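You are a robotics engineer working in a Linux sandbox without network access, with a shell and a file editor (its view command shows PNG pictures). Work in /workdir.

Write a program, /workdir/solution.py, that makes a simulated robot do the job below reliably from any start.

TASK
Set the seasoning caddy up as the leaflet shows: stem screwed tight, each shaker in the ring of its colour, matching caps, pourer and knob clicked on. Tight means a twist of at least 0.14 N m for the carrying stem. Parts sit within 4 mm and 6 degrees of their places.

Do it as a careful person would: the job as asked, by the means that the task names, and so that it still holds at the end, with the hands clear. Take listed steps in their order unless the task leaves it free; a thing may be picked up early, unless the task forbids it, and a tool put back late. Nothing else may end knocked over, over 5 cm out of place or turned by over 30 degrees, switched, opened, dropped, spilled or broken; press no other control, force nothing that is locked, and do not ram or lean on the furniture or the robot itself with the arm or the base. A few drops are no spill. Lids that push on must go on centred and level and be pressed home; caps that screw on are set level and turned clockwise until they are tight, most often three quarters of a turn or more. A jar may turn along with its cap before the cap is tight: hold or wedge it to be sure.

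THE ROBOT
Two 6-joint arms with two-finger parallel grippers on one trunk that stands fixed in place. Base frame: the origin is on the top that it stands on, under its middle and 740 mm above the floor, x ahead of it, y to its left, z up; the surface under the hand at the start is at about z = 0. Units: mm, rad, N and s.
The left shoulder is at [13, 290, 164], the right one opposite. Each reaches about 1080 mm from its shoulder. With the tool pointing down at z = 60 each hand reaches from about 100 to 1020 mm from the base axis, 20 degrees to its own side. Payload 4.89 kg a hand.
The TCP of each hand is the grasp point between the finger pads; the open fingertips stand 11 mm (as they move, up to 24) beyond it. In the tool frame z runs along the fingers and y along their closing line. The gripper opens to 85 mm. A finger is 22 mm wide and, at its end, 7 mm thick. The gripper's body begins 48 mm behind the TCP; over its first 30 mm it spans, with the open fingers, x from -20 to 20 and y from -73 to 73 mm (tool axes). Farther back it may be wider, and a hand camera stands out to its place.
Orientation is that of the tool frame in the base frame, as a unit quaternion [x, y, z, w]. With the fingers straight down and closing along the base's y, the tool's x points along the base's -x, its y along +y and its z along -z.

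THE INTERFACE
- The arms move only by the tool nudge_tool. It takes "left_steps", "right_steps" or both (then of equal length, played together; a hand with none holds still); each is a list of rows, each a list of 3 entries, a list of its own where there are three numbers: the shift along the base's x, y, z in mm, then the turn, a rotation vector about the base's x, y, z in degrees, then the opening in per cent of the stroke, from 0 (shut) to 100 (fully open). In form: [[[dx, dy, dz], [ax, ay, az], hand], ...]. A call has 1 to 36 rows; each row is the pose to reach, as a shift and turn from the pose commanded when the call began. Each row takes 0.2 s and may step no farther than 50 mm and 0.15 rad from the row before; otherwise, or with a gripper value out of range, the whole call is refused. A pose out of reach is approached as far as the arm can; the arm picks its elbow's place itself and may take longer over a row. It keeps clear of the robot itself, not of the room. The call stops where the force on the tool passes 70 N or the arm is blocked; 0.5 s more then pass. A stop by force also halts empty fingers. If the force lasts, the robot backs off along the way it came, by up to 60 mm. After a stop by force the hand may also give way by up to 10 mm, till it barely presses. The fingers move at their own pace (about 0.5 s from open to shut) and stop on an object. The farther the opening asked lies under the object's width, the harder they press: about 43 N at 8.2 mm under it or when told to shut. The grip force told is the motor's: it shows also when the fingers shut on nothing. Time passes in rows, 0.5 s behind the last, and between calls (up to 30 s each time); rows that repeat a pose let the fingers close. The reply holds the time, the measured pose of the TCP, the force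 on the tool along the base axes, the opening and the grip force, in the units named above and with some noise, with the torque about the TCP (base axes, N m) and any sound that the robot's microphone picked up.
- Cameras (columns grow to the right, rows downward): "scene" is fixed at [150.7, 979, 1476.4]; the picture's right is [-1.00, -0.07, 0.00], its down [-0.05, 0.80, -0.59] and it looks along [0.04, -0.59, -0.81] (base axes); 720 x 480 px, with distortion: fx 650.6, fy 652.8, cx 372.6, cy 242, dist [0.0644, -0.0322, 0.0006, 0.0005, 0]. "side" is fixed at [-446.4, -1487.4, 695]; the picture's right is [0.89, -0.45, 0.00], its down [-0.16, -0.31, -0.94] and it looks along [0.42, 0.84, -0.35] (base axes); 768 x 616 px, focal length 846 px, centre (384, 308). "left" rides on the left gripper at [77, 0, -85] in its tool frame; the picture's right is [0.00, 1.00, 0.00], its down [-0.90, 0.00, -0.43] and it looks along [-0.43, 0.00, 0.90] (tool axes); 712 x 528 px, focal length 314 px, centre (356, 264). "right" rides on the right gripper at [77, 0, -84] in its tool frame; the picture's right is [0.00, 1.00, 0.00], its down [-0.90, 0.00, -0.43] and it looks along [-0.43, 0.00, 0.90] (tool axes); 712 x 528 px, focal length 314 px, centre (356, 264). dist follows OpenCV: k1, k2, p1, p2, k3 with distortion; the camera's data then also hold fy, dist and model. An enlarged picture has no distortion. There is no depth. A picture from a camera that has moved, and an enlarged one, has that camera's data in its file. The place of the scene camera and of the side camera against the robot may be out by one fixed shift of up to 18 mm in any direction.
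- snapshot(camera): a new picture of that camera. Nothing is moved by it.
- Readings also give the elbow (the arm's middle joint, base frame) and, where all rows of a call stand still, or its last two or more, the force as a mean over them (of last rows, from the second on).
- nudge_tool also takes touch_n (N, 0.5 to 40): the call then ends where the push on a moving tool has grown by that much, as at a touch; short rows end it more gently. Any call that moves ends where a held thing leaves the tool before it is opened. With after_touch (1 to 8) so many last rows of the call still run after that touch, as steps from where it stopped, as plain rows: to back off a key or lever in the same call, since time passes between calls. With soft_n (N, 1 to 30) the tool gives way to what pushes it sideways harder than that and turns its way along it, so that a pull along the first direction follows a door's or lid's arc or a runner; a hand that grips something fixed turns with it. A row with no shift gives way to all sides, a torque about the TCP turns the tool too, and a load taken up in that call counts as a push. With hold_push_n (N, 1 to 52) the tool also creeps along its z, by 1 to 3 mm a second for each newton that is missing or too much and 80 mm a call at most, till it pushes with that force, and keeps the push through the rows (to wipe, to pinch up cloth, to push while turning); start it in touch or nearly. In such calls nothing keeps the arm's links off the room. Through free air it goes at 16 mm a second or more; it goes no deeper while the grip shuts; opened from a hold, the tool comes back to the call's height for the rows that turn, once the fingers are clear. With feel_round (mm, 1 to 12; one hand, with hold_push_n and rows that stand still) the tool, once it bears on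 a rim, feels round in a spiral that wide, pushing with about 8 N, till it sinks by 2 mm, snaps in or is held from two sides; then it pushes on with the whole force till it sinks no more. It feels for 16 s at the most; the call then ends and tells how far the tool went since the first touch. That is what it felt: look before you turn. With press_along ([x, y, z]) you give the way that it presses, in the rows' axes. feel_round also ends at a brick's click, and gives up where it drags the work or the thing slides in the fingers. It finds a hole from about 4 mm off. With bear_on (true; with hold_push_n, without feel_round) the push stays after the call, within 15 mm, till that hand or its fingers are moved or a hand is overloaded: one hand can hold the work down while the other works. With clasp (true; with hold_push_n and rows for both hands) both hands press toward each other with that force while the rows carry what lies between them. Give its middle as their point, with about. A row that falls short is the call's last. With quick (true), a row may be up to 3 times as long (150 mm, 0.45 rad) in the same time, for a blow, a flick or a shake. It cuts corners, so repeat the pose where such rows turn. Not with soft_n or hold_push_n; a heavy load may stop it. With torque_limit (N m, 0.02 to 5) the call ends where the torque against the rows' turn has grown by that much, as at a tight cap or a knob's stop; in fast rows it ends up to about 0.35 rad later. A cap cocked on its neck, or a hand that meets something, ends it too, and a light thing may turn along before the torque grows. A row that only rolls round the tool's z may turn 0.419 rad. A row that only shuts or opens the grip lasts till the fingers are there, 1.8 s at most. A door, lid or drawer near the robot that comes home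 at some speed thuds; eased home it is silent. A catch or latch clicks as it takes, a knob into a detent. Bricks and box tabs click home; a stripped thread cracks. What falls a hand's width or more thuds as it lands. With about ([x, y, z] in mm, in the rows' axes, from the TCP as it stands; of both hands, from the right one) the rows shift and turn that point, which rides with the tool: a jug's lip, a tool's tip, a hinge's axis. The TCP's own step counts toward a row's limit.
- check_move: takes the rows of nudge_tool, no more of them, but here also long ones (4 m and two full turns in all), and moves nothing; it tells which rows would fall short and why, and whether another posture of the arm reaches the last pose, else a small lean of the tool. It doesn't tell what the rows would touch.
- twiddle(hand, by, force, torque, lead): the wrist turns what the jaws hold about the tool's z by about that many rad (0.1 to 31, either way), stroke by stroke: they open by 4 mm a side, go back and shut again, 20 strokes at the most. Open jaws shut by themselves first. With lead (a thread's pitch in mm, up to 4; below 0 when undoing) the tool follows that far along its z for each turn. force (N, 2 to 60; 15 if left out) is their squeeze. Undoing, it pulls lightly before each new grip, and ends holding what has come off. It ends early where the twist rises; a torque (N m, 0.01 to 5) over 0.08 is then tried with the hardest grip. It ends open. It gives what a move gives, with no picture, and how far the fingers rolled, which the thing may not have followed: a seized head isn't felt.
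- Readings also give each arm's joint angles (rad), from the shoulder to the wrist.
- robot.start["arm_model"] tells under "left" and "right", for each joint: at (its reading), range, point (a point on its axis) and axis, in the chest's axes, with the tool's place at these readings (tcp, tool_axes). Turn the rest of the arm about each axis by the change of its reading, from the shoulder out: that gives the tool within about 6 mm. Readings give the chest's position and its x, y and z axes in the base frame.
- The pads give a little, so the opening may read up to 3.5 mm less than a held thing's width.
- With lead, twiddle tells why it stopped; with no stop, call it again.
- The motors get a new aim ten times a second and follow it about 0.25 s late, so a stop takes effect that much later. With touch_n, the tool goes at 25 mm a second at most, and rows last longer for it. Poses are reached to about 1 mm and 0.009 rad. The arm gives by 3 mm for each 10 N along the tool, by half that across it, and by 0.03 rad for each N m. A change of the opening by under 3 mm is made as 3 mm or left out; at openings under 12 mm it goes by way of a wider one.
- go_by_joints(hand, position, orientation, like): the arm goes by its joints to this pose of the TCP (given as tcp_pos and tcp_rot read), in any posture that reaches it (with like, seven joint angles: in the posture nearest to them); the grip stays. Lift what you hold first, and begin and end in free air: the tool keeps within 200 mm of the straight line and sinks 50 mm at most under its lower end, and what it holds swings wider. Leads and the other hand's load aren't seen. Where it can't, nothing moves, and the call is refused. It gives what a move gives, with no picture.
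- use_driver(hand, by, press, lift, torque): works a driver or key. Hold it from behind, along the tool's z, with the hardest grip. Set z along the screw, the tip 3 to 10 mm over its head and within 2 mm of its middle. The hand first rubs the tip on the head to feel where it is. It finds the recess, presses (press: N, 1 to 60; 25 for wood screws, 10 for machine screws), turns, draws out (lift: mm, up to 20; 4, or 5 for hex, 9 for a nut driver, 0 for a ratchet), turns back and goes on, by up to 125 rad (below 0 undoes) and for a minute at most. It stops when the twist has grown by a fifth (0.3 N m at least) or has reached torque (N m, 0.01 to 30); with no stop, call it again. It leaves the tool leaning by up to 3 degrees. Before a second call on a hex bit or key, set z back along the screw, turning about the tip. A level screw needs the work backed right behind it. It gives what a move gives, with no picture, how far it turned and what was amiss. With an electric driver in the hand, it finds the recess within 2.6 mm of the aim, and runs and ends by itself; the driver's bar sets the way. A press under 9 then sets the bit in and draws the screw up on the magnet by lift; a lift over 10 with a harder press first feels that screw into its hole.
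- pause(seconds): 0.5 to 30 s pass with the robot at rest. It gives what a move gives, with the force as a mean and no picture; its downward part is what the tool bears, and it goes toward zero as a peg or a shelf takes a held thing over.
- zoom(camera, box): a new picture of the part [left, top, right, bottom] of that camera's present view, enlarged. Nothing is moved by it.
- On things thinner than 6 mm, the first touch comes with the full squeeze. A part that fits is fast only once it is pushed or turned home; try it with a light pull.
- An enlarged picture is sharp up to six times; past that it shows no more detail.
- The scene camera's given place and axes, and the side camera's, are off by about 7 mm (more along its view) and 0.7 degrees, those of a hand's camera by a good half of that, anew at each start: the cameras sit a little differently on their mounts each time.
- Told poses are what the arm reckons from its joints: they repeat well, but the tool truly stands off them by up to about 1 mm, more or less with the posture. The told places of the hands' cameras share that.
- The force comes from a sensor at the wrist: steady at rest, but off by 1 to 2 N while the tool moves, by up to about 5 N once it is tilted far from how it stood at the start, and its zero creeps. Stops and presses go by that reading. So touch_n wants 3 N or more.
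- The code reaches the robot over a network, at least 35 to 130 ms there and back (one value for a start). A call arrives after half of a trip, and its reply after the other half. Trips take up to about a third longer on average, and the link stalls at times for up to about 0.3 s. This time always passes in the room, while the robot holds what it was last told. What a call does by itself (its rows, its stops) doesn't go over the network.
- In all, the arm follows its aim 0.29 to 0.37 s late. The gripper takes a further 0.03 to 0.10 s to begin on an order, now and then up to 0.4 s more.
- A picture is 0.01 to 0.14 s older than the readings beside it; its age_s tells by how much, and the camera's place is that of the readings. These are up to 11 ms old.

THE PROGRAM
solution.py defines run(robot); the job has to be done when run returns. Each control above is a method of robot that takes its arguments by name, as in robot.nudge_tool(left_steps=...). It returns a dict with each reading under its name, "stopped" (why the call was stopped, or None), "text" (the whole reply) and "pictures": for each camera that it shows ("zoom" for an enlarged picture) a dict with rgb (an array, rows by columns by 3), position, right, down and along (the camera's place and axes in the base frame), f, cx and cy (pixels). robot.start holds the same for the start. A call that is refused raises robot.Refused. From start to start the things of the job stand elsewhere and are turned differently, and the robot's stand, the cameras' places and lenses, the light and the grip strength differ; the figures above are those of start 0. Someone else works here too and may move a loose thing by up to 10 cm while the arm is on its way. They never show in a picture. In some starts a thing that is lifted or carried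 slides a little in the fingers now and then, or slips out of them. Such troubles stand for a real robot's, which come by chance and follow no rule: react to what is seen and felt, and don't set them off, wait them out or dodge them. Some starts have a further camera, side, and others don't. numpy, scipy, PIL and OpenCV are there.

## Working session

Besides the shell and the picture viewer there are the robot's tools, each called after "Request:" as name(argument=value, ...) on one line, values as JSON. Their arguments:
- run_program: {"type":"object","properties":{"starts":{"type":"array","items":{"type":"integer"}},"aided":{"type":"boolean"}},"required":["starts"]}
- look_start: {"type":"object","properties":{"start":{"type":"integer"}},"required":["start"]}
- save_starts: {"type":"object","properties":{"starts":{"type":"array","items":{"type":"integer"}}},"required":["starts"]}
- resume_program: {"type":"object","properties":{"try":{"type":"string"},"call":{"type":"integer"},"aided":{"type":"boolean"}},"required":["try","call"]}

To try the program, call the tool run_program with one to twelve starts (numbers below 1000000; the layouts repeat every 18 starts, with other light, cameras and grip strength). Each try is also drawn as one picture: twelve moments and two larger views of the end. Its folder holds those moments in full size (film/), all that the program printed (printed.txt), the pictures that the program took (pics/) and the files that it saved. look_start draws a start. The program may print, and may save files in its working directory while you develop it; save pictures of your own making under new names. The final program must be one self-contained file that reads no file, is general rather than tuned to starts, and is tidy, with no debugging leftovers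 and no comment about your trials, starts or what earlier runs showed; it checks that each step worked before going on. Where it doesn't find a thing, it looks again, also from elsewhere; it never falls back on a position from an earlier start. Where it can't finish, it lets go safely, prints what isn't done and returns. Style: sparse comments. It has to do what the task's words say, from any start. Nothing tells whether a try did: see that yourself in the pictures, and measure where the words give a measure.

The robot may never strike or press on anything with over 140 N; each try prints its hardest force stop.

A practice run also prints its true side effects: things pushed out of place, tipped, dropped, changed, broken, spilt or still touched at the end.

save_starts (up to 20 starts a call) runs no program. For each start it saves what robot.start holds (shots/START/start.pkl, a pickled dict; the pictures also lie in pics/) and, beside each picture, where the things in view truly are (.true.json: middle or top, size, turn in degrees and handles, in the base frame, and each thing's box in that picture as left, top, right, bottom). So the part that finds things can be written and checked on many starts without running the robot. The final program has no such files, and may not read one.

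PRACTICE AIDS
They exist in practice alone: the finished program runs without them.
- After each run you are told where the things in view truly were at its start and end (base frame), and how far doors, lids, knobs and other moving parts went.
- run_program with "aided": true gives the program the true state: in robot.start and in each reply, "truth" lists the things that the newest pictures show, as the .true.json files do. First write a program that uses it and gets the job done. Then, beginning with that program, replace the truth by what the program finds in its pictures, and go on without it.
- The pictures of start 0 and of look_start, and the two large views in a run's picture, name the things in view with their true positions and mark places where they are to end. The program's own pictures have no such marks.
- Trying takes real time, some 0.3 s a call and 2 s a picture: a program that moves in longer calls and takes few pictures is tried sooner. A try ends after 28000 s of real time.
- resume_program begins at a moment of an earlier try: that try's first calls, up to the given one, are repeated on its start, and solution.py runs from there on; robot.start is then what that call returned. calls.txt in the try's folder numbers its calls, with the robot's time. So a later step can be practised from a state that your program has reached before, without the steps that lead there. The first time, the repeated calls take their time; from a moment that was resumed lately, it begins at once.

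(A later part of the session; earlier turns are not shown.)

```bash
cd /workdir && cat src/c_w_fit.py src/d_arm.py src/e_rig.py
```

```text
# ---------------------------------------------------------------- fitting shapes to pictures

TABLE = (-40, 720), (-660, 660)
FREE = np.array([8, 8, 8, 0.2, 0.2, 0.2])
RESTING = np.array([8, 8, 1.5, 0.06, 0.06, 0.2])
FLAT = np.array([8, 8, 0.01, 1e-4, 1e-4, 0.2])
PINCHED = np.array([4, 0.5, 4, 0.01, 0.12, 0.05])
SEATED = np.array([2, 2, 0.7, 0.003, 0.003, 0.01])


def bare_table(places):
    return np.zeros(len(places))


class Match:
    """A shape that is looked for in some views. `screens` may hide it and nothing shows below `floor`;
    a colour that cannot be seen counts as agreeing by `trust`."""

    def __init__(self, shape, views, screens=NO_BALLS, floor=-np.inf, trust=0.2):
        self.shape, self.views, self.screens, self.floor, self.trust = shape, views, screens, floor, trust

    def outlines(self, pose):
        for view in self.views:
            rows = self.shape.outline(pose.inv().apply(view.pose.p))
            points, tangents = pose.apply(rows[:, :3]), rows[:, 3:] @ pose.R.T
            seen = view.sees(points, self.screens) & (points[:, 2] > self.floor)
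            if seen.sum() > 5:
                yield view, points[seen], tangents[seen]

    def refine(self, pose, reaches=(4, 3, 2, 1.5, 1, 0.7), slack=FREE, axes=np.eye(3)):
        """Draws the outline onto the edges. `slack` is how freely it shifts along and turns about `axes`."""
        travelled = np.zeros(6)
        for reach in reaches:
            found = [(points, *view.edges(points, tangents, reach)) for view, points, tangents in self.outlines(pose)]
            if not found:
                break
            points, normals, misses, spans, clear, _ = map(np.concatenate, zip(*found))
            middle = pose.apply(self.shape.middle)
            J = np.c_[normals @ axes, np.cross(points - middle, normals) @ axes]
            noise = np.hypot(reach / 4, 0.5 * spans)
            step = np.zeros(6)
            for widen in (2, 1, 1):
                weights = clear / (widen ** 2 * noise ** 2 + (misses - J @ step) ** 2) / 4
                step = np.linalg.solve(J.T * weights @ J + np.diag(slack ** -2.0),
                                       J.T * weights @ misses - travelled * slack ** -2.0)
            travelled += step
            R = turn(axes @ step[3:])
            pose = Pose(middle + axes @ step[:3] + R @ (pose.p - middle), R @ pose.R)
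        return pose

    def support(self, pose):
        """The share of the outline that lies on clear edges, in which each direction counts alike."""
        hits, counts = np.zeros(4), np.full(4, 8.0)
        for view, points, tangents in self.outlines(pose):
            _, misses, spans, clear, heading = view.edges(points, tangents, 1.0)
            sector = np.round((heading - np.angle(np.exp(2j * heading).sum()) / 2) * 4 / np.pi).astype(int) % 4
            hits += np.bincount(sector, clear * np.exp(-(misses / np.hypot(0.7, spans)) ** 2), 4)
            counts += np.bincount(sector, None, 4)
        return np.average(np.sqrt(hits / counts), weights=np.sqrt(counts)) ** 2

    def colouring(self, pose):
        """How well the least fitting colour agrees."""
        shares = {colour: [[self.trust] * 6] for colour, _ in self.shape.paint}
        for view in self.views:
            for colour, points in self.shape.patches(pose.inv().apply(view.pose.p)):
                points = pose.apply(points)
                points = points[view.sees(points, self.screens) & (points[:, 2] > self.floor)]
                values = view.lookup(1.5, BINS + COLOURS.index(colour), points, np.zeros((1, 3)))
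                shares[colour].append(values[values > 0] / 255)
        return min(np.concatenate(values).mean() for values in shares.values())

    def quality(self, pose):
        return self.support(pose) * (0.2 + 0.8 * ramp(self.colouring(pose), 0.05, 0.4))

    def sweep(self, views, pose, shifts):
        """Rough scores of a pose under each of many shifts."""
        sums, counts = np.zeros((2, 1 + len(self.shape.paint), len(shifts)))
        site = pose.shifted(shifts.mean(0))
        for view in views:
            eye = site.inv().apply(view.pose.p)
            rows = self.shape.outline(eye)
            rows = rows[site.apply(rows[:, :3])[:, 2] > self.floor]
            rows = rows[(np.arange(60) * 0.618 % 1 * len(rows)).astype(int)]
            du, dv = (view.pixels(site.apply(rows[:, :3] + rows[:, 3:])) - view.pixels(site.apply(rows[:, :3]))).T
            groups = [(np.round(np.arctan2(dv, du) / np.pi * BINS) % BINS, rows[:, :3])]
            groups += [(BINS + COLOURS.index(colour), points[:10]) for colour, points in self.shape.patches(eye)]
            for i, (channels, points) in enumerate(groups):
                values = view.lookup(self.shape.grain, channels, pose.apply(points), shifts)
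                sums[i] += values.sum(1) / 255
                counts[i] += np.count_nonzero(values, 1)
        return sums[0] / (counts[0] + 25) * (0.4 + ((sums[1:] + 0.6) / (counts[1:] + 2)).mean(0))

    def best(self, trials, slack=FREE, axes=np.eye(3), keep=5):
        """The best fit and its quality, from trials: lists of (pose, shifts) that lie close together."""
        rough = []
        for trial in trials:
            pose, shifts = trial[0]
            site = pose.apply(self.shape.middle) + shifts.mean(0)
            views = [view for view in self.views if len(view.within(balls(site, self.shape.size / 3)))]
            scored = []
            for pose, shifts in trial:
                scores = self.sweep(views, pose, shifts)
                scored.append((scores.max(), pose.shifted(shifts[scores.argmax()]), views))
            rough += sorted(scored, key=first, reverse=True)[:max(3, keep // len(trials))]
        fits = [(0.0, None)]
        for _, pose, views in sorted(rough, key=first, reverse=True)[:keep]:
            near = Match(self.shape, views, self.screens, self.floor, self.trust)
            pose = near.refine(pose, np.geomspace(2.5 * self.shape.grain, 0.8, 7), slack, axes)
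            fits.append((near.quality(pose), pose))
        return max(fits, key=first)

    def shown(self, pose):
        """The share of the outline that is open to the best view."""
        return max((len(points) / len(self.shape.outline(pose.inv().apply(view.pose.p)))
                    for view, points, _ in self.outlines(pose)), default=0)

    def track(self, pose, spans, turns, slack, axes=np.eye(3)):
        """The quality and pose of a shape that has stayed near `pose`; a fit farther off has to be clearly better."""
        near = self.refine(pose, slack=slack, axes=axes)
        fits = [(self.quality(near), near)]
        if fits[0][0] < 0.7:
            fits.append(self.best(self.around(pose, spans, turns, axes), slack, axes, keep=3))
        quality, fit = fits[-1] if fits[-1][0] > 1.1 * fits[0][0] else fits[0]
        return quality, Pose(fit.p, swing(pose.axis, fit.axis) @ pose.R) if self.shape.round else fit

    def sites(self, height, ground):
        """Places on the table with the shape's colours and a closed outline, the likeliest first."""
        places = grid(*TABLE, step=5)
        size = len(np.unique(places[:, 0])), -1
        points = np.c_[places, ground(places) + height]
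        colours = [BINS + COLOURS.index(colour) for colour, _ in self.shape.paint]
        total = seen = 0
        for view in self.views:
            values = view.lookup(1.5, np.r_[:BINS, colours][:, None], points, np.zeros((1, 3))) / np.float32(255)
            sharp = np.dstack([value.reshape(size) for value in (*values, np.sign(values[0]))])
            soft = cv2.GaussianBlur(sharp, (0, 0), self.shape.spread / 7)
            closed = np.exp(np.log(soft[..., :BINS] + 1e-4).mean(2, keepdims=True))
            total, seen = total + np.dstack([closed, soft[..., BINS:-1]]), seen + soft[..., -1:]
        score = (total / (seen + 0.5)).prod(2)
        peaks = np.flatnonzero((score == cv2.dilate(score, np.ones((9, 9)))) & (score > 0.02 * score.max()))
        return places[peaks[np.argsort(-score.ravel()[peaks])]]

    def resting(self, tilt, ground, sites=slice(5), yaws=(-np.pi, np.pi)):
        """Trials of the shape as it rests at `tilt` in any heading, round given sites or a slice of the likeliest."""
        shape, step = self.shape, 2 * self.shape.grain
        R = turn(X * tilt)
        rest = Pose(-R @ shape.anchor * [1, 1, 0] - (shape.skin[:, :3] @ R[2]).min() * Z, R)
        count = 1 if shape.round and abs(np.sin(tilt)) < 0.01 else int(np.ptp(yaws) * shape.size / 4 / step) + 1
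        poses = [at(yaw=yaw) @ rest for yaw in np.linspace(*yaws, count, endpoint=False)]
        if isinstance(sites, slice):
            sites = self.sites(rest.apply(shape.anchor)[2], ground)[sites]
        radius = 13 + 0.8 * shape.spread
        disc = grid((-radius, radius), (-radius, radius), step=step)
        disc = disc[np.hypot(*disc.T) <= radius]
        return [[(pose, shifts) for pose in poses]
                for shifts in (np.c_[site + disc, ground(site + disc)] for site in sites)]

    def around(self, pose, spans, turns=(0 * Z,), axes=np.eye(3)):
        """A trial near a known pose: shifted by up to `spans` along `axes`, and turned by each of `turns`."""
        shifts = grid(*((-span, span) for span in spans), step=2 * self.shape.grain) @ axes.T
        middle = pose.apply(self.shape.middle)
        return [[(Pose(middle + R @ (pose.p - middle), R @ pose.R), shifts) for R in (turn(axes @ t) for t in turns)]]


def calibrate(lens, views, block):
    """Finds the error of a camera's mount from its views of the block. Gives the block's pose and the views that agree."""
    sightings = []
    for view in views:
        match = Match(BLOCK, [view])
        _, pose = match.best(match.around(block, (24, 24, 0), np.outer([-3, 0, 3], Z * DEG)), FLAT, keep=2)
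        pose = match.refine(pose or block, (4, 3, 2, 1.5, 1, 0.7))
        if match.support(pose) > 0.55:
            points = next(match.outlines(pose))[1][::6]
            sightings.append((view, pose.inv().apply(points), view.pixels(points)))

    def apply(x):
        lens.error = Pose(x[:3], turn(x[3:6] / 300))
        return Pose(block.p + [x[6], x[7], 0], turn(Z * x[8] / 100) @ block.R)

    def misses(x):
        pose = apply(x)
        return [(view.pixels(pose.apply(points)) - pixels).ravel() * view.depth / view.f
                for view, points, pixels in sightings]

    fit = least_squares(lambda x: np.concatenate(misses(x) + [0.1 * x]), np.zeros(9), loss="soft_l1", f_scale=0.5)
    return apply(fit.x), [view for (view, *_), miss in zip(sightings, misses(fit.x)) if np.abs(miss).mean() < 0.6]


# ---------------------------------------------------------------- the robot's shape

STROKE = 85.0
UPPER_ARM, FOREARM, WRIST, TOOL, SIDESTEP = 425.0, 392.0, 100.0, 242.0, 134.0


def tip(opening):
    """How far the fingertips stand beyond the TCP; they swing on links."""
    return np.sqrt(57.0 ** 2 - (opening / 2 - 5) ** 2) - 32.3


@lru_cache(256)
def gripper_balls(opening):
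    """The gripper in the tool frame, as rows of centre and radius."""
    y, z = opening / 2, tip(opening)
    knuckle = np.array([0, y + 7.7, z - 45.6])
    joint = np.array([0, 56 + 7 * min(1, opening / 45), -64 - 0.28 * opening])
    finger = [balls(grid((-7.5, 7.5), (y + 3.5, y + 3.5), (z - 34, z - 3.5), step=5.1), 3.7),
              balls(grid((-4, 4), (y + 10, y + 10), (z - 40, z - 10), step=8), 4.2)]
    for x in (-8, 8):
        outer = knuckle + [x, 17.5, -6]
        finger += [balls(row_of(outer, joint + x * X, 10), 7.5), balls(knuckle + [x, 8, -2], 7.5),
                   balls(row_of(knuckle + x * X, [1.6 * x, 12.7, -78], 12), 7.5)]
    finger = np.vstack(finger + [balls([0, 45, -80], 14)])
    body = [balls(grid((0, 0), (-12, 12), (-64, -64), step=12), 17),
            balls(grid((0, 0), (-24, 24), (-84, -84), step=24), 21),
            balls(grid((-18, 18), (-18, 18), (-113, -113), step=18), 16),
            balls([[0, 0, -132], [0, 0, -155]], 41), balls([[81, 0, -99]], 22), balls([[53, 0, -116]], 13),
            balls([[-42, 0, -92], [-42, 0, -112]], 19)]
    return np.vstack([finger, finger * [1, -1, 1, 1]] + body)


MAST = np.vstack([balls(grid((-20, 15), (-18, 18), (20, 60), step=20), 32),
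                  balls(grid((-100, 45), (-10, 10), (108, 108), step=20), 26),
                  balls(row_of((-10, 0, 110), (-170, 0, 790), 30), 35), balls((-140, 0, 910), 110)])


class Arm:
    """Kinematics of one arm in its elbow-up posture; the left arm mirrors the right one."""

    def __init__(self, start, hand):
        model = start["arm_model"][hand]
        self.mirror = np.array([1.0, -1.0 if hand == "left" else 1.0, 1.0])
        self.origin = np.array(start["chest position"]) + model["point"][0]
        self.limits = np.delete(np.array(model["range"]), 2, 0) + [0.04, -0.04]
        self.limits[4] = 0.3, np.pi - 0.3
        foot = self.origin * [1, 1, 0]
        self.column = np.vstack([balls(foot, 78), balls(row_of(foot + 45 * Z, foot + 185 * Z, 28), 63)])

    def frames(self, q):
        heading = turn(Z * q[0])
        ahead, side = heading[:, 0], heading[:, 1]
        elbow = UPPER_ARM * (np.sin(q[1]) * ahead + np.cos(q[1]) * Z)
        wrist = elbow + FOREARM * (np.sin(q[1] + q[2]) * ahead + np.cos(q[1] + q[2]) * Z)
        pitched = heading @ turn(Y * (q[1] + q[2] - q[3]))
        R = pitched @ turn(X * (np.pi / 2 - q[4])) @ DOWN @ turn(Z * q[5])
        return side, elbow, wrist, pitched[:, 0], R

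    def pose(self, q):
        side, _, wrist, link, R = self.frames(q)
        p = wrist + SIDESTEP * side + WRIST * link + TOOL * R[:, 2]
        return Pose(self.origin + p * self.mirror, R * np.outer(self.mirror, self.mirror))

    def joints(self, pose, strict=True):
        """Joint angles for a tool pose, or None where it is out of reach."""
        R = pose.R * np.outer(self.mirror, self.mirror)
        w = (pose.p - self.origin) * self.mirror - TOOL * R[:, 2]
        out = np.hypot(w[0], w[1])
        if out < SIDESTEP + (12 if strict else 0):
            return None
        pan = np.arctan2(w[1], w[0]) - np.arcsin(SIDESTEP / out)
        R = turn(-Z * pan) @ R
        lean, pitch = np.arcsin(np.clip(-R[1, 2], -1, 1)), np.arctan2(-R[0, 2], -R[2, 2])
        spin = (turn(Y * pitch) @ turn(-X * lean) @ DOWN).T @ R
        x, z = np.sqrt(out ** 2 - SIDESTEP ** 2) - WRIST * np.cos(pitch), w[2] + WRIST * np.sin(pitch)
        bend = (x * x + z * z - UPPER_ARM ** 2 - FOREARM ** 2) / (2 * UPPER_ARM * FOREARM)
        if strict and abs(bend) > 0.96:
            return None
        bend = np.arccos(np.clip(bend, -1, 1))
        lift = np.arctan2(x, z) - np.arctan2(FOREARM * np.sin(bend), UPPER_ARM + FOREARM * np.cos(bend))
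        q = np.array([pan, lift, bend, lift + bend - pitch, lean + np.pi / 2, np.arctan2(spin[1, 0], spin[0, 0])])
        inside = np.all((q >= self.limits[:, 0]) & (q <= self.limits[:, 1]))
        return q if inside or not strict else None

    def links(self, q):
        """Balls round the upper arm, the forearm and the wrist."""
        side, elbow, wrist, link, R = self.frames(q)
        centre = wrist + SIDESTEP * side + WRIST * link

        def chain(a, b, count, radius):
            return balls(self.origin + np.linspace(a, b, count) * self.mirror, radius)

        upper = [chain(60 * side, 150 * side, 4, 63), chain(138 * side, 138 * side + 0.2 * elbow, 3, 63),
                 chain(138 * side + 0.28 * elbow, 138 * side + 0.8 * elbow, 8, 48),
                 chain(elbow, elbow + 150 * side, 5, 64)]
        fore = [chain(elbow + 7 * side, wrist + 7 * side, 13, 44)]
        hand = [chain(wrist - 12 * side, wrist + SIDESTEP * side, 6, 43),
                chain(centre - 122 * link, centre, 5, 43),
                chain(centre - 22 * R[:, 2], centre + 62 * R[:, 2], 4, 42)]
        return np.vstack(upper), np.vstack(fore), np.vstack(hand)


# ---------------------------------------------------------------- moving and looking

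WALL_X, UNSEEN_TOP, CLOTH_TOP = 725.0, 135.0, 30.0
PARKS = [(pan, lift) for lift in (-0.25, -0.6) for pan in (-0.35, -0.9, 0.15, -1.5, -2.1, -2.6, 0.7)]


class Rig:
    """Both arms, with what they hold and what stands round them."""

    def __init__(self, robot):
        self.robot, self.reading = robot, robot.start
        self.arms = {hand: Arm(robot.start, hand) for hand in HANDS}
        self.lenses = {hand: Lens(robot.start["pictures"][hand], self.tool(hand)) for hand in HANDS}
        self.asked = dict.fromkeys(HANDS, STROKE)
        self.load = dict.fromkeys(HANDS, NO_BALLS)
        self.room, self.floor = cKDTree([[1e4, 0, 0]]), UNSEEN_TOP
        self.snaps = 0
        self.rng = np.random.default_rng(0)

    def tool(self, hand):
        return Pose(np.array(self.reading[hand + "_tcp_pos"], float),
                    Rotation.from_quat(self.reading[hand + "_tcp_rot"]).as_matrix())

    def joints(self, hand):
        return np.delete(self.reading[hand + "_joint angles"], 2)

    def width(self, hand):
        return self.reading[hand + "_width"]

    def hand_balls(self, hand):
        return np.vstack([gripper_balls(self.width(hand)), self.load[hand]])

    def body(self, hand, q=None, held=None):
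        arm = self.arms[hand]
        q = self.joints(hand) if q is None else q
        held = self.hand_balls(hand) if held is None else held
        return np.vstack([arm.column, *arm.links(q), moved(arm.pose(q), held)])

    def room_gap(self, some, floor):
        free = self.room.query(some[:, :3], distance_upper_bound=some[:, 3].max() + 30)[0]
        return (np.minimum(free, np.minimum(some[:, 2] - floor, WALL_X - some[:, 0])) - some[:, 3]).min()

    def clearance(self, hand, q, held, other, floor=0.0):
        """The least room round an arm at joints q; `held` rides on its tool, `other` is the other arm."""
        if q is None:
            return -np.inf
        arm = self.arms[hand]
        upper, fore, wrist = arm.links(q)
        end = moved(arm.pose(q), held)
        links = np.vstack([upper, fore, wrist])
        robot = min(gap(np.vstack([end, links]), np.vstack([other, MAST])), gap(end, fore),
                    gap(np.vstack([end, wrist]), np.vstack([arm.column, upper])), gap(fore, arm.column))
        return min(self.room_gap(end, floor), self.room_gap(links, 0) - 5, 2.5 * (robot - 14))

    def room_at(self, hand, pose, held):
        """The clearance at a tool pose once the other arm is out of the way."""
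        return self.clearance(hand, self.arms[hand].joints(pose), held, self.arms[OTHER[hand]].column)

    def route(self, hand, start, goal, held, other, tries=0):
        """Joint angles along a clear way from start to goal, or None."""
        arm = self.arms[hand]
        ends = [self.clearance(hand, q, held, other, self.floor) for q in (start, goal)]
        points = [arm.pose(q).p for q in (start, goal)]

        def leg(a, b):
            return np.linspace(a, b, int(np.abs((b - a) * [9, 9, 7, 4, 4, 2]).max() * 3) + 2)

        def clear(a, b):
            for q in self.rng.permutation(leg(a, b)):
                here = arm.pose(q).p
                need = min([20.0] + [c - 1 + 0.1 * np.linalg.norm(here - p) for c, p in zip(ends, points)])
                if self.clearance(hand, q, held, other, self.floor) < need:
                    return False
            return True

        def exits(q):
            pose = arm.pose(q)
            away = unit((pose.p - arm.origin) * [1, 1, 0])
            shifts = [60 * Z, 130 * Z, 80 * Z + 90 * away, 80 * Z - 90 * X, 240 * Z, 240 * Z + 120 * away]
            found = (arm.joints(pose.shifted(shift)) for shift in shifts)
            return [q] + [v for v in found if v is not None and abs(v[5] - q[5]) < 1 and clear(q, v)]

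        if clear(start, goal):
            return leg(start, goal)
        pairs = sorted(itertools.product(enumerate(exits(start)), enumerate(exits(goal))),
                       key=lambda pair: pair[0][0] + pair[1][0])
        ways = [[a, b] for (_, a), (_, b) in pairs]
        for a, b in ways[:] * (tries // len(ways)):
            via = (a + b) / 2 + self.rng.normal([0, -0.2, -0.2, 0, 0, 0], [0.4, 0.3, 0.3, 0.5, 0.3, 0.6])
            ways.append([a, np.clip(via, *arm.limits.T), b])
        for way in ways:
            if all(clear(a, b) for a, b in zip(way, way[1:])):
                stops = [start, *way, goal]
                return np.vstack([leg(a, b) for a, b in zip(stops, stops[1:])])
        return None

    def parks(self, hand):
        """Postures in which an idle arm can wait, the present one first."""
        now = self.joints(hand)
        spots = [np.array([pan, lift, 1.5 - lift, 1.5, np.pi / 2, now[5]]) for pan, lift in PARKS]
        return [now] + sorted(spots, key=lambda q: np.abs(q - now)[:2].sum())

    def call(self, control, **arguments):
        self.reading = getattr(self.robot, control)(**arguments)
        self.snaps += any(sound in str(self.reading.get("heard")) for sound in ("snap", "click"))
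        return self.reading

    def send(self, hand, poses, **options):
        origin = self.tool(hand)
        grip = float(np.clip(100 * self.asked[hand] / STROKE, 0, 100))
        rows = [[(pose.p - origin.p).tolist(), np.degrees(turn_vector(pose.R @ origin.R.T)).tolist(), grip]
                for pose in poses]
        reply = self.call("nudge_tool", **{hand + "_steps": rows}, **options)
        if len(self.load[hand]) and (self.width(hand) < self.asked[hand] + 3 or "left the tool" in str(reply["stopped"])):
            self.load[hand] = NO_BALLS
            raise Trouble("it slipped out of the fingers")
        return reply

    def follow(self, hand, path, pace=45.0, **options):
        """Moves through a list of close poses, at about `pace` mm a row."""
        steps = [max(np.linalg.norm(b.p - a.p) / pace, np.linalg.norm(turn_vector(b.R @ a.R.T)) / 0.135)
                 for a, b in zip(path, path[1:])]
        marks = np.r_[0, np.cumsum(steps)]
        rows = []
        for mark in np.linspace(0, marks[-1], int(marks[-1]) + 2)[1:]:
            i = min(np.searchsorted(marks, mark, "right") - 1, len(steps) - 1)
            rows.append(between(path[i], path[i + 1], (mark - marks[i]) / max(steps[i], 1e-9)))
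        while rows:
            origin = self.tool(hand)
            far = [np.linalg.norm(turn_vector(pose.R @ origin.R.T)) > 2.9 for pose in rows[:34]]
            count = far.index(True) if any(far) else len(far)
            reply = self.send(hand, rows[:count] + [rows[count - 1]], **options)
            rows = rows[count:]
            if reply["stopped"] or np.linalg.norm(self.tool(hand).p - (rows[0] if rows else path[-1]).p) > 60:
                break
        return reply

    def line(self, hand, goal, **options):
        return self.follow(hand, [self.tool(hand), goal], **options)

    def move(self, hand, goal, **options):
        self.arrive(hand, goal, self.line(hand, goal, **options))

    def arrive(self, hand, goal, reply):
        if reply["stopped"] or np.linalg.norm(self.tool(hand).p - goal.p) > 5:
            raise Trouble(f"the {hand} arm did not arrive: {reply['stopped']}")

    def drive(self, hand, way):
        path = [self.tool(hand)] + [self.arms[hand].pose(q) for q in way[1:]]
        self.arrive(hand, path[-1], self.follow(hand, path, pace=28.0 if len(self.load[hand]) else 45.0))

    def travel(self, hand, goal, then=(), alone=False):
        """Goes round obstacles to a pose. The other arm first makes room, also for the poses in `then`."""
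        idle, held = OTHER[hand], self.hand_balls(hand)
        stops = [self.arms[hand].joints(pose) for pose in (goal, *then)]
        if stops[0] is None:
            raise Trouble("out of reach")
        stops = [q for q in stops if q is not None]
        column = self.arms[idle].column
        needs = [min(self.clearance(hand, q, held, column), 20) for q in stops]
        options = []
        for rank, park in enumerate(self.parks(idle)[:1 if alone else None]):
            other = self.body(idle, park)
            loss = max(need - self.clearance(hand, q, held, other) for q, need in zip(stops, needs))
            options.append((max(loss, 0) + 0.1 * rank, rank, park, other))
        options = [o for o in sorted(options, key=first) if o[0] < 20 or alone]
        for tries, (_, rank, park, other) in itertools.product((0, 150), options[:5]):
            aside = self.route(idle, self.joints(idle), park, self.hand_balls(idle), self.body(hand),
                               tries) if rank else []
            way = None if aside is None else self.route(hand, self.joints(hand), stops[0], held, other, tries)
            if way is not None:
                if rank:
                    self.drive(idle, aside)
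                self.drive(hand, way)
                return
        raise Trouble("no clear way")

    def settle(self, hand, goal):
        for _ in range(3):
            here = self.tool(hand)
            if np.linalg.norm(here.p - goal.p) < 0.35 and np.linalg.norm(turn_vector(here.R @ goal.R.T)) < 0.004:
                return
            self.move(hand, goal)

    def grip(self, hand, opening):
        self.asked[hand] = max(opening, 0)
        self.send(hand, [self.tool(hand)] * 2)

    def zoom(self, hand, box, depth, with_load=False):
        picture = self.robot.zoom(camera=hand, box=[int(round(v)) for v in box])["pictures"]["zoom"]
        blind = [self.body(h, held=gripper_balls(self.width(h)) if with_load else None) for h in HANDS]
        return View(picture, self.lenses[hand], np.vstack(blind + [MAST]), depth)

    def look(self, hand, point, size):
        """An enlarged picture of a region `size` mm across, in which held things count as seen."""
        tool, lens = self.tool(hand), self.lenses[hand]
        return self.zoom(hand, lens.box(tool, point, size), (tool @ lens.mount).inv().apply(point)[2], True)
```

```bash
cd /workdir && cat src/f_parts.py src/g_scene.py src/h_plan.py
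```

```text
# ---------------------------------------------------------------- the things of the job

Hold = namedtuple("Hold", "pose width cost")
TOP, SIDE, BOTTOM = 0, 90, 180
ROUND = tuple(range(0, 360, 15))


def holds(point, width, reach, pitch, cost=0.0, spins=ROUND):
    """Tool poses in a part's frame that pinch `point`, the fingertips' corners passing it by `reach`."""
    point = point * Z if np.isscalar(point) else np.array(point, float)
    leans = (0, 15, -15, 30, -30, 45, -45) if pitch == SIDE else (0, 15, -15, 30, -30)
    found = []
    for spin, lean, roll in itertools.product(spins, leans, (0, np.pi) if pitch == SIDE else (0,)):
        R = turn(Z * spin * DEG) @ turn(Y * (pitch + lean) * DEG) @ DOWN @ turn(Z * roll)
        bite = (reach - 11 * abs(np.sin(lean * DEG))) / np.cos(lean * DEG)
        if bite > 1:
            found.append(Hold(Pose(point + (bite - tip(width)) * R[:, 2], R), width, cost + abs(lean) / 15))
    return found


class Thing:
    """Something on the table. `tilts` are the ways in which it may rest, in degrees, the likeliest first."""

    def __init__(self, name, shape, tilts=(0,), sites=None, yaws=(-180, 180)):
        self.name, self.shape, self.tilts, self.sites, self.yaws = name, shape, tilts, sites, yaws
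        self.pose, self.lost, self.seated, self.hand = None, True, False, None
        self.doubts = []

    @property
    def middle(self):
        return self.pose.apply(self.shape.middle)


class Part(Thing):
    """A thing that goes onto `base` at `seat` (in the block's frame), first meeting it `entry` mm higher.
    Fingertips press it home at `crown`."""

    def __init__(self, name, shape, tilts, base, seat, entry, fastening, grips, crown=None):
        super().__init__(name, shape, tilts)
        self.base, self.seat, self.entry, self.fastening, self.holds = base, at(seat), entry, fastening, grips
        self.crown = np.array(crown or (0, 0, shape.top), float)
        self.in_hand, self.origin, self.done, self.tries = None, None, False, 0
        self.skin = cKDTree(np.vstack([solid.skin(2.0)[:, :3] for solid in shape.solids]))

    def upright(self, in_hand):
        """Whether it can be put in its place when it sits like this in the tool's frame."""
        return angle(in_hand.axis, -Z) < (5 if self.fastening == "screw" else 40) * DEG


def caddy_parts(block):
    """The parts in the order of the leaflet."""
    usual = (0, 90, 180, 70, 110, 20)
    stem = Part("stem", STEM, (0, 88), block, (*STUD, 32), 12, "screw",
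                holds(100, 24.6, 10, TOP) + holds(50, 16, 7.5, SIDE) + holds(35, 16, 7.5, SIDE, 1))
    knob = Part("knob", KNOB, usual, stem, (*STUD, 144), 12, "click",
                holds(23.5, 38, 10, TOP) + holds(23.5, 38, 14, SIDE) + holds(0, 24, 8, SIDE) + holds(6, 24, 6, BOTTOM))
    grips = holds(50, 44, 9, TOP) + holds(18, 44, 16, SIDE) + holds(47, 44, 16, SIDE, 1) + holds(10, 44, 12, BOTTOM)
    shakers = [Part(f"{colour} shaker", shaker_shape(colour), usual, block, (*ring, FLOOR), 18, None, grips)
               for colour, ring in RINGS.items()]
    grips = holds(9.5, 44, 6.5, TOP) + holds(7, 44, 12, SIDE) + holds(6.5, 44, 6.5, BOTTOM)
    caps = [Part(f"{colour} cap", cap_shape(colour), (0, 20, 180, 160, 90), shaker, (*ring, 74), 12, "click", grips)
            for (colour, ring), shaker in zip(RINGS.items(), shakers)]
    cruet = Part("cruet", CRUET, usual, block, (*CRUET_WELL, FLOOR), 18, None,
                 holds(101, 24, 9, TOP) + holds(40, 50, 18, SIDE) + holds(58, 50, 18, SIDE, 1)
                 + holds(25, 50, 18, SIDE, 1) + holds(12, 50, 14, BOTTOM))
    pourer = Part("pourer", POURER, (90, 75, 105, 0), cruet, (*CRUET_WELL, 106), 16, "click",
                  holds(23.5, 21, 5.5, TOP) + holds(2.5, 12.6, 8, SIDE) + holds(0, 12.6, 8, SIDE, 1)
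                  + holds(28.5, 21, 8, SIDE, 2), (0, 0, 27.5))
    grips = holds(26, 32, 4.5, TOP, 3) + holds(8, 32, 8, BOTTOM)
    for x in (35, 50, 62):
        grips += holds((x, 0, 28), 12, 6, TOP, x / 50, (0, 180)) + holds((x, 0, 24), 12, 6, BOTTOM, 0, (0, 180))
    for side, roll in itertools.product((1, -1), (0, np.pi)):
        R = turn(X * side * np.pi / 2) @ turn(Z * roll)
        grips.append(Hold(Pose(16 * Z + (12 - tip(32)) * R[:, 2], R), 32, 0))
    scoop = Part("scoop", SCOOP, (0, 180, 90, -90), block, (*CUP_WELL, FLOOR), 18, None, grips, (38, 0, 31.5))
    return [stem, knob, *shakers, *caps, cruet, pourer, scoop]


# ---------------------------------------------------------------- keeping track of the table

SURE, LIKELY = 0.45, 0.33
STATIONS = [(380, 260, 0), (330, 170, 90), (260, 150, 175), (400, 400, -90)]
FAR_STATIONS = [(470, 480, -150), (300, 560, -60), (220, 60, 20), (500, 330, 130), (400, 60, -120)]
TILES = (0, 30, 356, 294), (356, 30, 712, 294)


def pointing_down(point, yaw):
    return at(point, yaw) @ Pose(0 * Z, DOWN)


def levelled(pose):
    """The same pose of a round thing, with its x axis level."""
    x = unit(np.cross(pose.axis, Z)) if abs(pose.axis[2]) < 0.998 else unit(X - pose.axis * pose.axis[0])
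    return Pose(pose.p, np.array([x, np.cross(pose.axis, x), pose.axis]).T)


class Scene:
    """Where the things are, as far as the pictures have told."""

    def __init__(self, rig):
        self.rig = rig
        self.leaflet = Thing("leaflet", LEAFLET, (60,), grid((620, 620), (-160, 160), step=160), (-115, -65))
        self.block = Thing("block", BLOCK)
        self.boards = [Thing("board", shape, (0,), grid((330, 330), sorted((200 * side, 440 * side)), step=120),
                             (-135, -45)) for shape, side in ((BOARD, 1), (PEG_BOARD, -1))]
        self.parts = caddy_parts(self.block)

    def known(self, things, but=()):
        for part in self.parts:
            if part.hand:
                part.pose = self.rig.tool(part.hand) @ part.in_hand
            elif part.seated:
                part.pose = self.block.pose @ part.seat
        return [thing for thing in things if thing.pose is not None and thing not in but]

    def ground(self, places):
        heights = np.zeros(len(places))
        for thing in self.known([self.block, *self.boards]):
            slab = thing.shape.solids[0]
            heights[slab.contains(thing.pose.inv().apply(np.c_[places, np.full(len(places), 4)]))] = slab.high[2]
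        return heights

    def screens(self, *but):
        return np.vstack([NO_BALLS] + [moved(thing.pose, thing.shape.balls)
                                       for thing in self.known([self.leaflet, *self.parts], but) if not thing.lost])

    def map_room(self, *but):
        """Gives the arms their obstacles."""
        things = self.known([self.leaflet, self.block, *self.boards, *self.parts], but)
        self.rig.room = cKDTree(np.vstack([[1e4, 0, 0]] + [thing.pose.apply(thing.shape.skin[:, :3])
                                                           for thing in things if not thing.hand]))

    def match(self, thing, views, trust=0.4):
        return Match(thing.shape, views, self.screens(thing), DECK + 0.5 if thing.seated else -np.inf, trust)

    def check(self, thing, views, aimed=False):
        """Follows a thing that the views show well, or marks it as lost."""
        match, part = self.match(thing, views), isinstance(thing, Part)
        if aimed or match.shown(thing.pose) > (0.75 if part else 0.3):
            turns = np.outer(range(-20, 21, 5), Z * DEG) if part else np.outer((-2, 0, 2), Z * DEG)
            quality, pose = match.track(thing.pose, (12, 12, 0), turns, RESTING if part else FLAT)
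            thing.lost = quality < LIKELY
            if not thing.lost:
                thing.pose = pose

    def search(self, thing, views, least=LIKELY):
        """Looks all over the views for a thing; a less usual way to rest needs a better fit."""
        match, part = self.match(thing, views, 0.2), isinstance(thing, Part)
        batches = [slice(5), slice(5, 14)] if thing.sites is None else [thing.sites]
        best = least, None
        for tilts, weight in ((thing.tilts[:2], 1), (thing.tilts[2:], 0.85)):
            for sites, lean in itertools.product(batches, tilts):
                if best[1] is None or part and best[0] < SURE:
                    trials = match.resting(lean * DEG, self.ground if part else bare_table, sites,
                                           np.radians(thing.yaws))
                    quality, pose = match.best(trials, FREE if part else FLAT)
                    for place in thing.doubts if pose else ():
                        quality *= 1 - 0.15 * (np.linalg.norm(pose.apply(thing.shape.middle) - place) < 15)
                    best = max(best, (weight * quality, pose), key=first)
        if best[1]:
            thing.pose, thing.lost = best[1], False
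        return best[0]

    def loose(self):
        """The parts that lie about, those first that are easiest to tell."""
        return sorted((part for part in self.parts if not part.seated and not part.hand),
                      key=lambda part: (part.shape.paint[0][0] == "metal" or part.shape is POURER,
                                        part.shape.size < 60, part.shape.paint[0][0] == "black"))

    def refresh(self, views, aimed=None):
        """Checks the block and the loose parts, and searches these views for those that have gone."""
        things = [thing for thing in (self.block, *self.loose()) if not thing.lost]
        for thing in things:
            self.check(thing, views, thing is aimed)
        self.find([thing for thing in things if thing.lost], views, SURE)

    def find(self, things, views, least=LIKELY):
        for thing in things:
            for view in views:
                view.hide(self.screens(*self.parts) if thing is self.block else self.screens())
            self.search(thing, views, least)
        self.map_room()

    def missing(self):
        return [thing for thing in (self.block, *self.loose()) if thing.lost]

    def scan(self, hand, station, offset=0 * Z):
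        x, y, yaw = station
        side = 1 if hand == "left" else -1
        try:
            self.rig.travel(hand, pointing_down(offset + (x, side * y, 400), -side * yaw * DEG))
        except Trouble:
            return []
        return [self.rig.zoom(hand, tile, 520) for tile in TILES]

    def vantages(self, hand, point, height, count):
        """Clear tool poses over a point that look at it from well different sides."""
        held, found = self.rig.hand_balls(hand), []
        now = np.arctan2(*-self.rig.tool(hand).R[1::-1, 0])
        for yaw in now + np.radians([0, 170, -170, 90, -90, 130, -130, 45, -45]):
            pose = pointing_down([*point[:2], height], yaw) @ at((-20, 0, 0))
            if all(pose.R[:, 0] @ other.R[:, 0] < 0.3 for other in found) and self.rig.room_at(hand, pose, held) > 20:
                found.append(pose)
        return found[:count]

    def tune(self, hand, views):
        """Calibrates a hand's camera on the block, from high views and from close ones."""
        rig, lens = self.rig, self.rig.lenses[hand]
        views = [view for view in views if view.lens is lens
                 and view.sees(self.block.pose.apply(BLOCK.marks[:, :3])).mean() > 0.5]
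        close = []
        for pose in self.vantages(hand, self.block.middle, 200, 3):
            rig.travel(hand, pose)
            close.append(rig.look(hand, self.block.middle, 260))
        pose, agreeing = calibrate(lens, close + views, self.block.pose)
        if sum(view in agreeing for view in close) < 2:
            lens.error = at()
            raise Trouble("the views of the block disagree")
        self.block.pose = pose

    def explore(self, offset):
        rig = self.rig
        views = [view for hand in HANDS for station in STATIONS for view in self.scan(hand, station, offset)]
        for lens in rig.lenses.values():
            colours = np.vstack([view.image[::8, ::8].reshape(-1, 3) + 1.0 for view in views if view.lens is lens])
            lens.gain = 1 / np.median(colours / colours.mean(1, keepdims=True), 0).astype(np.float32)
        self.search(self.leaflet, views, 0.25)
        for view in views:
            view.hide(self.screens())
        self.block.lost = True
        self.search(self.block, views, 0.07)
        if self.block.lost:
            raise Trouble("the block is not in sight")
        self.map_room()
        for hand in HANDS[::-1]:
            self.tune(hand, views)
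        for thing in (self.leaflet, *self.boards):
            self.search(thing, views, 0.25)
        self.find(self.missing(), views)
        rig.floor = CLOTH_TOP

    def seek(self, thing):
        """Looks from one station after another, the nearest first, until nothing is missing."""
        last = self.block.middle if thing.pose is None else thing.middle
        stations = [(hand, station) for hand in HANDS for station in STATIONS + FAR_STATIONS]
        stations.sort(key=lambda s: np.hypot(s[1][0] - last[0], s[1][1] * (1 if s[0] == "left" else -1) - last[1])
                      + 150 * (s[1] in FAR_STATIONS))
        self.rig.floor, views = UNSEEN_TOP, []
        offset = self.rig.rng.uniform(-25, 25, 3)
        for count, (hand, station) in enumerate(stations, 1):
            views += self.scan(hand, station, offset)
            if count in (2, 4, 8, 13, len(stations)):
                self.find(self.missing(), views, LIKELY if count > 2 else SURE)
                if not thing.lost:
                    break
        self.rig.floor = CLOTH_TOP
        if thing.lost:
            raise Trouble(f"the {thing.name} is not in sight")


# ---------------------------------------------------------------- choosing holds and poses

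HOVER, RELEASE, PRESSING = 55.0, 11.0, 14.0


def back(pose, by):
    return pose @ at((0, 0, -by))


def tilt(tool):
    return angle(tool.axis, -Z) / DEG


def cheapest(options, rest):
    """The least total cost and its option. `options` are pairs of a first cost and an option."""
    best = np.inf, None
    for cost, option in sorted(options, key=first):
        if cost >= best[0]:
            break
        best = min(best, (cost + rest(option), option), key=first)
    return best


def shortage(room, wanted):
    return np.inf if room < 1 else max(wanted - room, 0) ** 2 / 15


class Planner:
    """Chooses among the ways to take, pass and place a part; after failures the choice is varied."""

    def __init__(self, scene):
        self.scene, self.rig = scene, scene.rig

    def effort(self, hand, tool, part):
        q = self.rig.arms[hand].joints(tool)
        if q is None:
            return np.inf
        roll = 0.15 * abs(q[5] - self.rig.joints(hand)[5]) + 2 * max(abs(q[5]) - 2.5, 0)
        return (tilt(tool) / 20) ** 2 + roll + self.rig.rng.uniform(0, min(part.tries, 4))

    def crowding(self, hand, tool, width, opening):
        """A cost for how near the hand comes to other things on its way to a pose."""
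        wide = gripper_balls(opening)
        if any(self.rig.room_at(hand, tool, held) < 0.8 for held in (wide, gripper_balls(width))):
            return np.inf
        way = back(tool, 12), back(tool, 45), back(tool, 80), tool.shifted(50 * Z)
        return shortage(min(self.rig.room_at(hand, pose, wide) for pose in way), 13)

    def blindness(self, hand, tool, points, screens):
        return 5 * screened((tool @ self.rig.lenses[hand].mount).p, points, screens).mean()

    def standoff(self, hand, tool):
        """A clear pose behind the given one from which to look at it."""
        held = self.rig.hand_balls(hand)
        return max((back(tool, by) for by in (130, 100, 80)),
                   key=lambda pose: min(self.rig.room_at(hand, pose, held), 18))

    def placing(self, hand, part, in_hand, width, seat):
        """The cost and tool pose with which a part is best put at `seat`."""
        screens, rim = self.scene.screens(part, part.base), seat.apply(circle(25, part.entry, step=10)[:, :3])
        tools = [seat @ at(yaw=spin * DEG) @ in_hand.inv() for spin in (ROUND if part.shape.round else (0,))]
        carried = np.vstack([gripper_balls(width), moved(in_hand, part.shape.balls)])

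        def rest(tool):
            cost = self.crowding(hand, tool.shifted(1.5 * Z), width, width + RELEASE)
            if cost < np.inf:
                cost += shortage(self.rig.room_at(hand, tool.shifted((part.entry + HOVER) * Z), carried), 13)
                cost += self.blindness(hand, tool.shifted((part.entry + 6) * Z), rim, screens)
            return cost

        return cheapest([(self.effort(hand, tool, part), tool) for tool in tools], rest)

    def pressing(self, part, width):
        """The hand and pose that set the fingertips on a seated part's crown."""
        crown = (self.scene.block.pose @ part.seat).apply(part.crown)
        tools = [back(pointing_down(crown, spin * DEG), tip(width)) for spin in ROUND]
        _, choice = cheapest([(self.effort(hand, tool, part) + np.linalg.norm(self.rig.tool(hand).p - tool.p) / 100,
                               (hand, tool)) for hand in HANDS for tool in tools],
                             lambda option: self.crowding(*option, width, width))
        if choice is None:
            raise Trouble(f"no hand can reach the {part.name}")
        return choice

    def takeovers(self, part, in_hand, width):
        """Costs and holds with which the other hand can take a held part by its top."""
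        giver = np.vstack([moved(back(in_hand.inv(), by), gripper_balls(width + RELEASE * wider))
                           for by, wider in ((0, 0), (0, 1), (20, 1))])
        found = []
        for hold in part.holds:
            if part.upright(hold.pose.inv()):
                taker = np.vstack([moved(back(hold.pose, by), gripper_balls(hold.width + 20 * wider))
                                   for by, wider in ((0, 0), (0, 1), (25, 1))])
                spread = angle(hold.pose.axis, in_hand.inv().axis) / DEG
                cost = shortage(gap(giver, taker), 8) + 1.5 * hold.cost + max(spread - 90, 0) / 20
                if cost < np.inf and self.fits(part, hold, hold.width + 20):
                    found.append((cost, hold))
        return sorted(found, key=first)

    def fits(self, part, hold, opening):
        fingers = np.vstack([moved(back(hold.pose, by), gripper_balls(opening)) for by in (0, 15)]
                            + [moved(hold.pose, gripper_balls(hold.width + 4))])
        return (part.skin.query(fingers[:, :3])[0] > fingers[:, 3]).all()

    def grasp(self, part):
        """The hand, hold and opening with which a loose part is best taken."""
        seat, screens = self.scene.block.pose @ part.seat, self.scene.screens(part)
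        skin, later = part.pose.apply(part.shape.skin[::25, :3]), {}

        def onward(hand, hold):
            in_hand = hold.pose.inv()
            key = hand, hold.width, *np.round(np.r_[in_hand.p, 10 * in_hand.axis, in_hand.R[0] * (not part.shape.round)])
            if key not in later:
                later[key] = (self.placing(hand, part, in_hand, hold.width, seat)[0] if part.upright(in_hand)
                              else min((cost for cost, _ in self.takeovers(part, in_hand, hold.width)), default=np.inf))
            return later[key]

        def rest(option):
            hand, hold, opening = option
            tool = part.pose @ hold.pose
            cost = self.crowding(hand, tool, hold.width, opening) if self.fits(part, hold, opening) else np.inf
            if cost < np.inf:
                cost += onward(hand, hold) + self.blindness(hand, back(tool, 45), skin, screens)
            return cost

        options = []
        for hand, hold in itertools.product(HANDS, part.holds):
            tool = part.pose @ hold.pose
            if tilt(tool) < 52:
                cost = (self.effort(hand, tool, part) + hold.cost + 8 * (not part.upright(hold.pose.inv()))
                        + np.linalg.norm(tool.p - self.rig.arms[hand].origin) / 150)
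                options += [(cost + extra, (hand, hold, hold.width + by)) for by, extra in ((24, 0), (14, 2), (8, 6))]
        return cheapest(options, rest)[1]

    def meeting(self, part):
        """The giver's pose and the taker's hold for passing a part to the other hand."""
        rig, giver, taker = self.rig, part.hand, OTHER[part.hand]
        across = Y * (-1 if giver == "left" else 1)
        options = []
        for cost, hold in self.takeovers(part, part.in_hand, rig.width(giver))[:10]:
            relative = part.in_hand @ hold.pose
            for _ in range(120):
                middle = Z + relative.axis + rig.rng.normal(0, 0.2, 3)
                level = Rotation.align_vectors([across, -Z], [unit(Z - relative.axis), unit(middle)])[0].as_matrix()
                pose = Pose(rig.rng.uniform((300, -200, 170), (540, 200, 400)), turn(rig.rng.normal(0, 0.4, 3)) @ level)
                efforts = self.effort(giver, pose, part) + self.effort(taker, pose @ relative, part)
                options.append((cost + efforts / 4 + pose.p[2] / 80, (pose, hold)))

        def rest(option):
            pose, hold = option
            goal, held = pose @ part.in_hand @ hold.pose, gripper_balls(hold.width + 20)
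            rooms = [rig.room_at(giver, tool, rig.hand_balls(giver)) for tool in (pose, back(pose, 60))]
            rooms += [rig.room_at(taker, tool, held) for tool in (goal, back(goal, 80))]
            if min(rooms) > 0:
                for a, b in ((pose, goal), (back(pose, 60), goal), (pose, back(goal, 80))):
                    qa, qb = rig.arms[giver].joints(a), rig.arms[taker].joints(b)
                    rooms += [gap(np.vstack(rig.arms[giver].links(qa)), rig.body(taker, qb, held)) - 20,
                              gap(np.vstack(rig.arms[taker].links(qb)), rig.body(giver, qa)) - 20]
            return shortage(min(rooms) - 8, 15)

        _, choice = cheapest(options, rest)
        if choice is None:
            raise Trouble(f"the other hand cannot take the {part.name}")
        return choice
```

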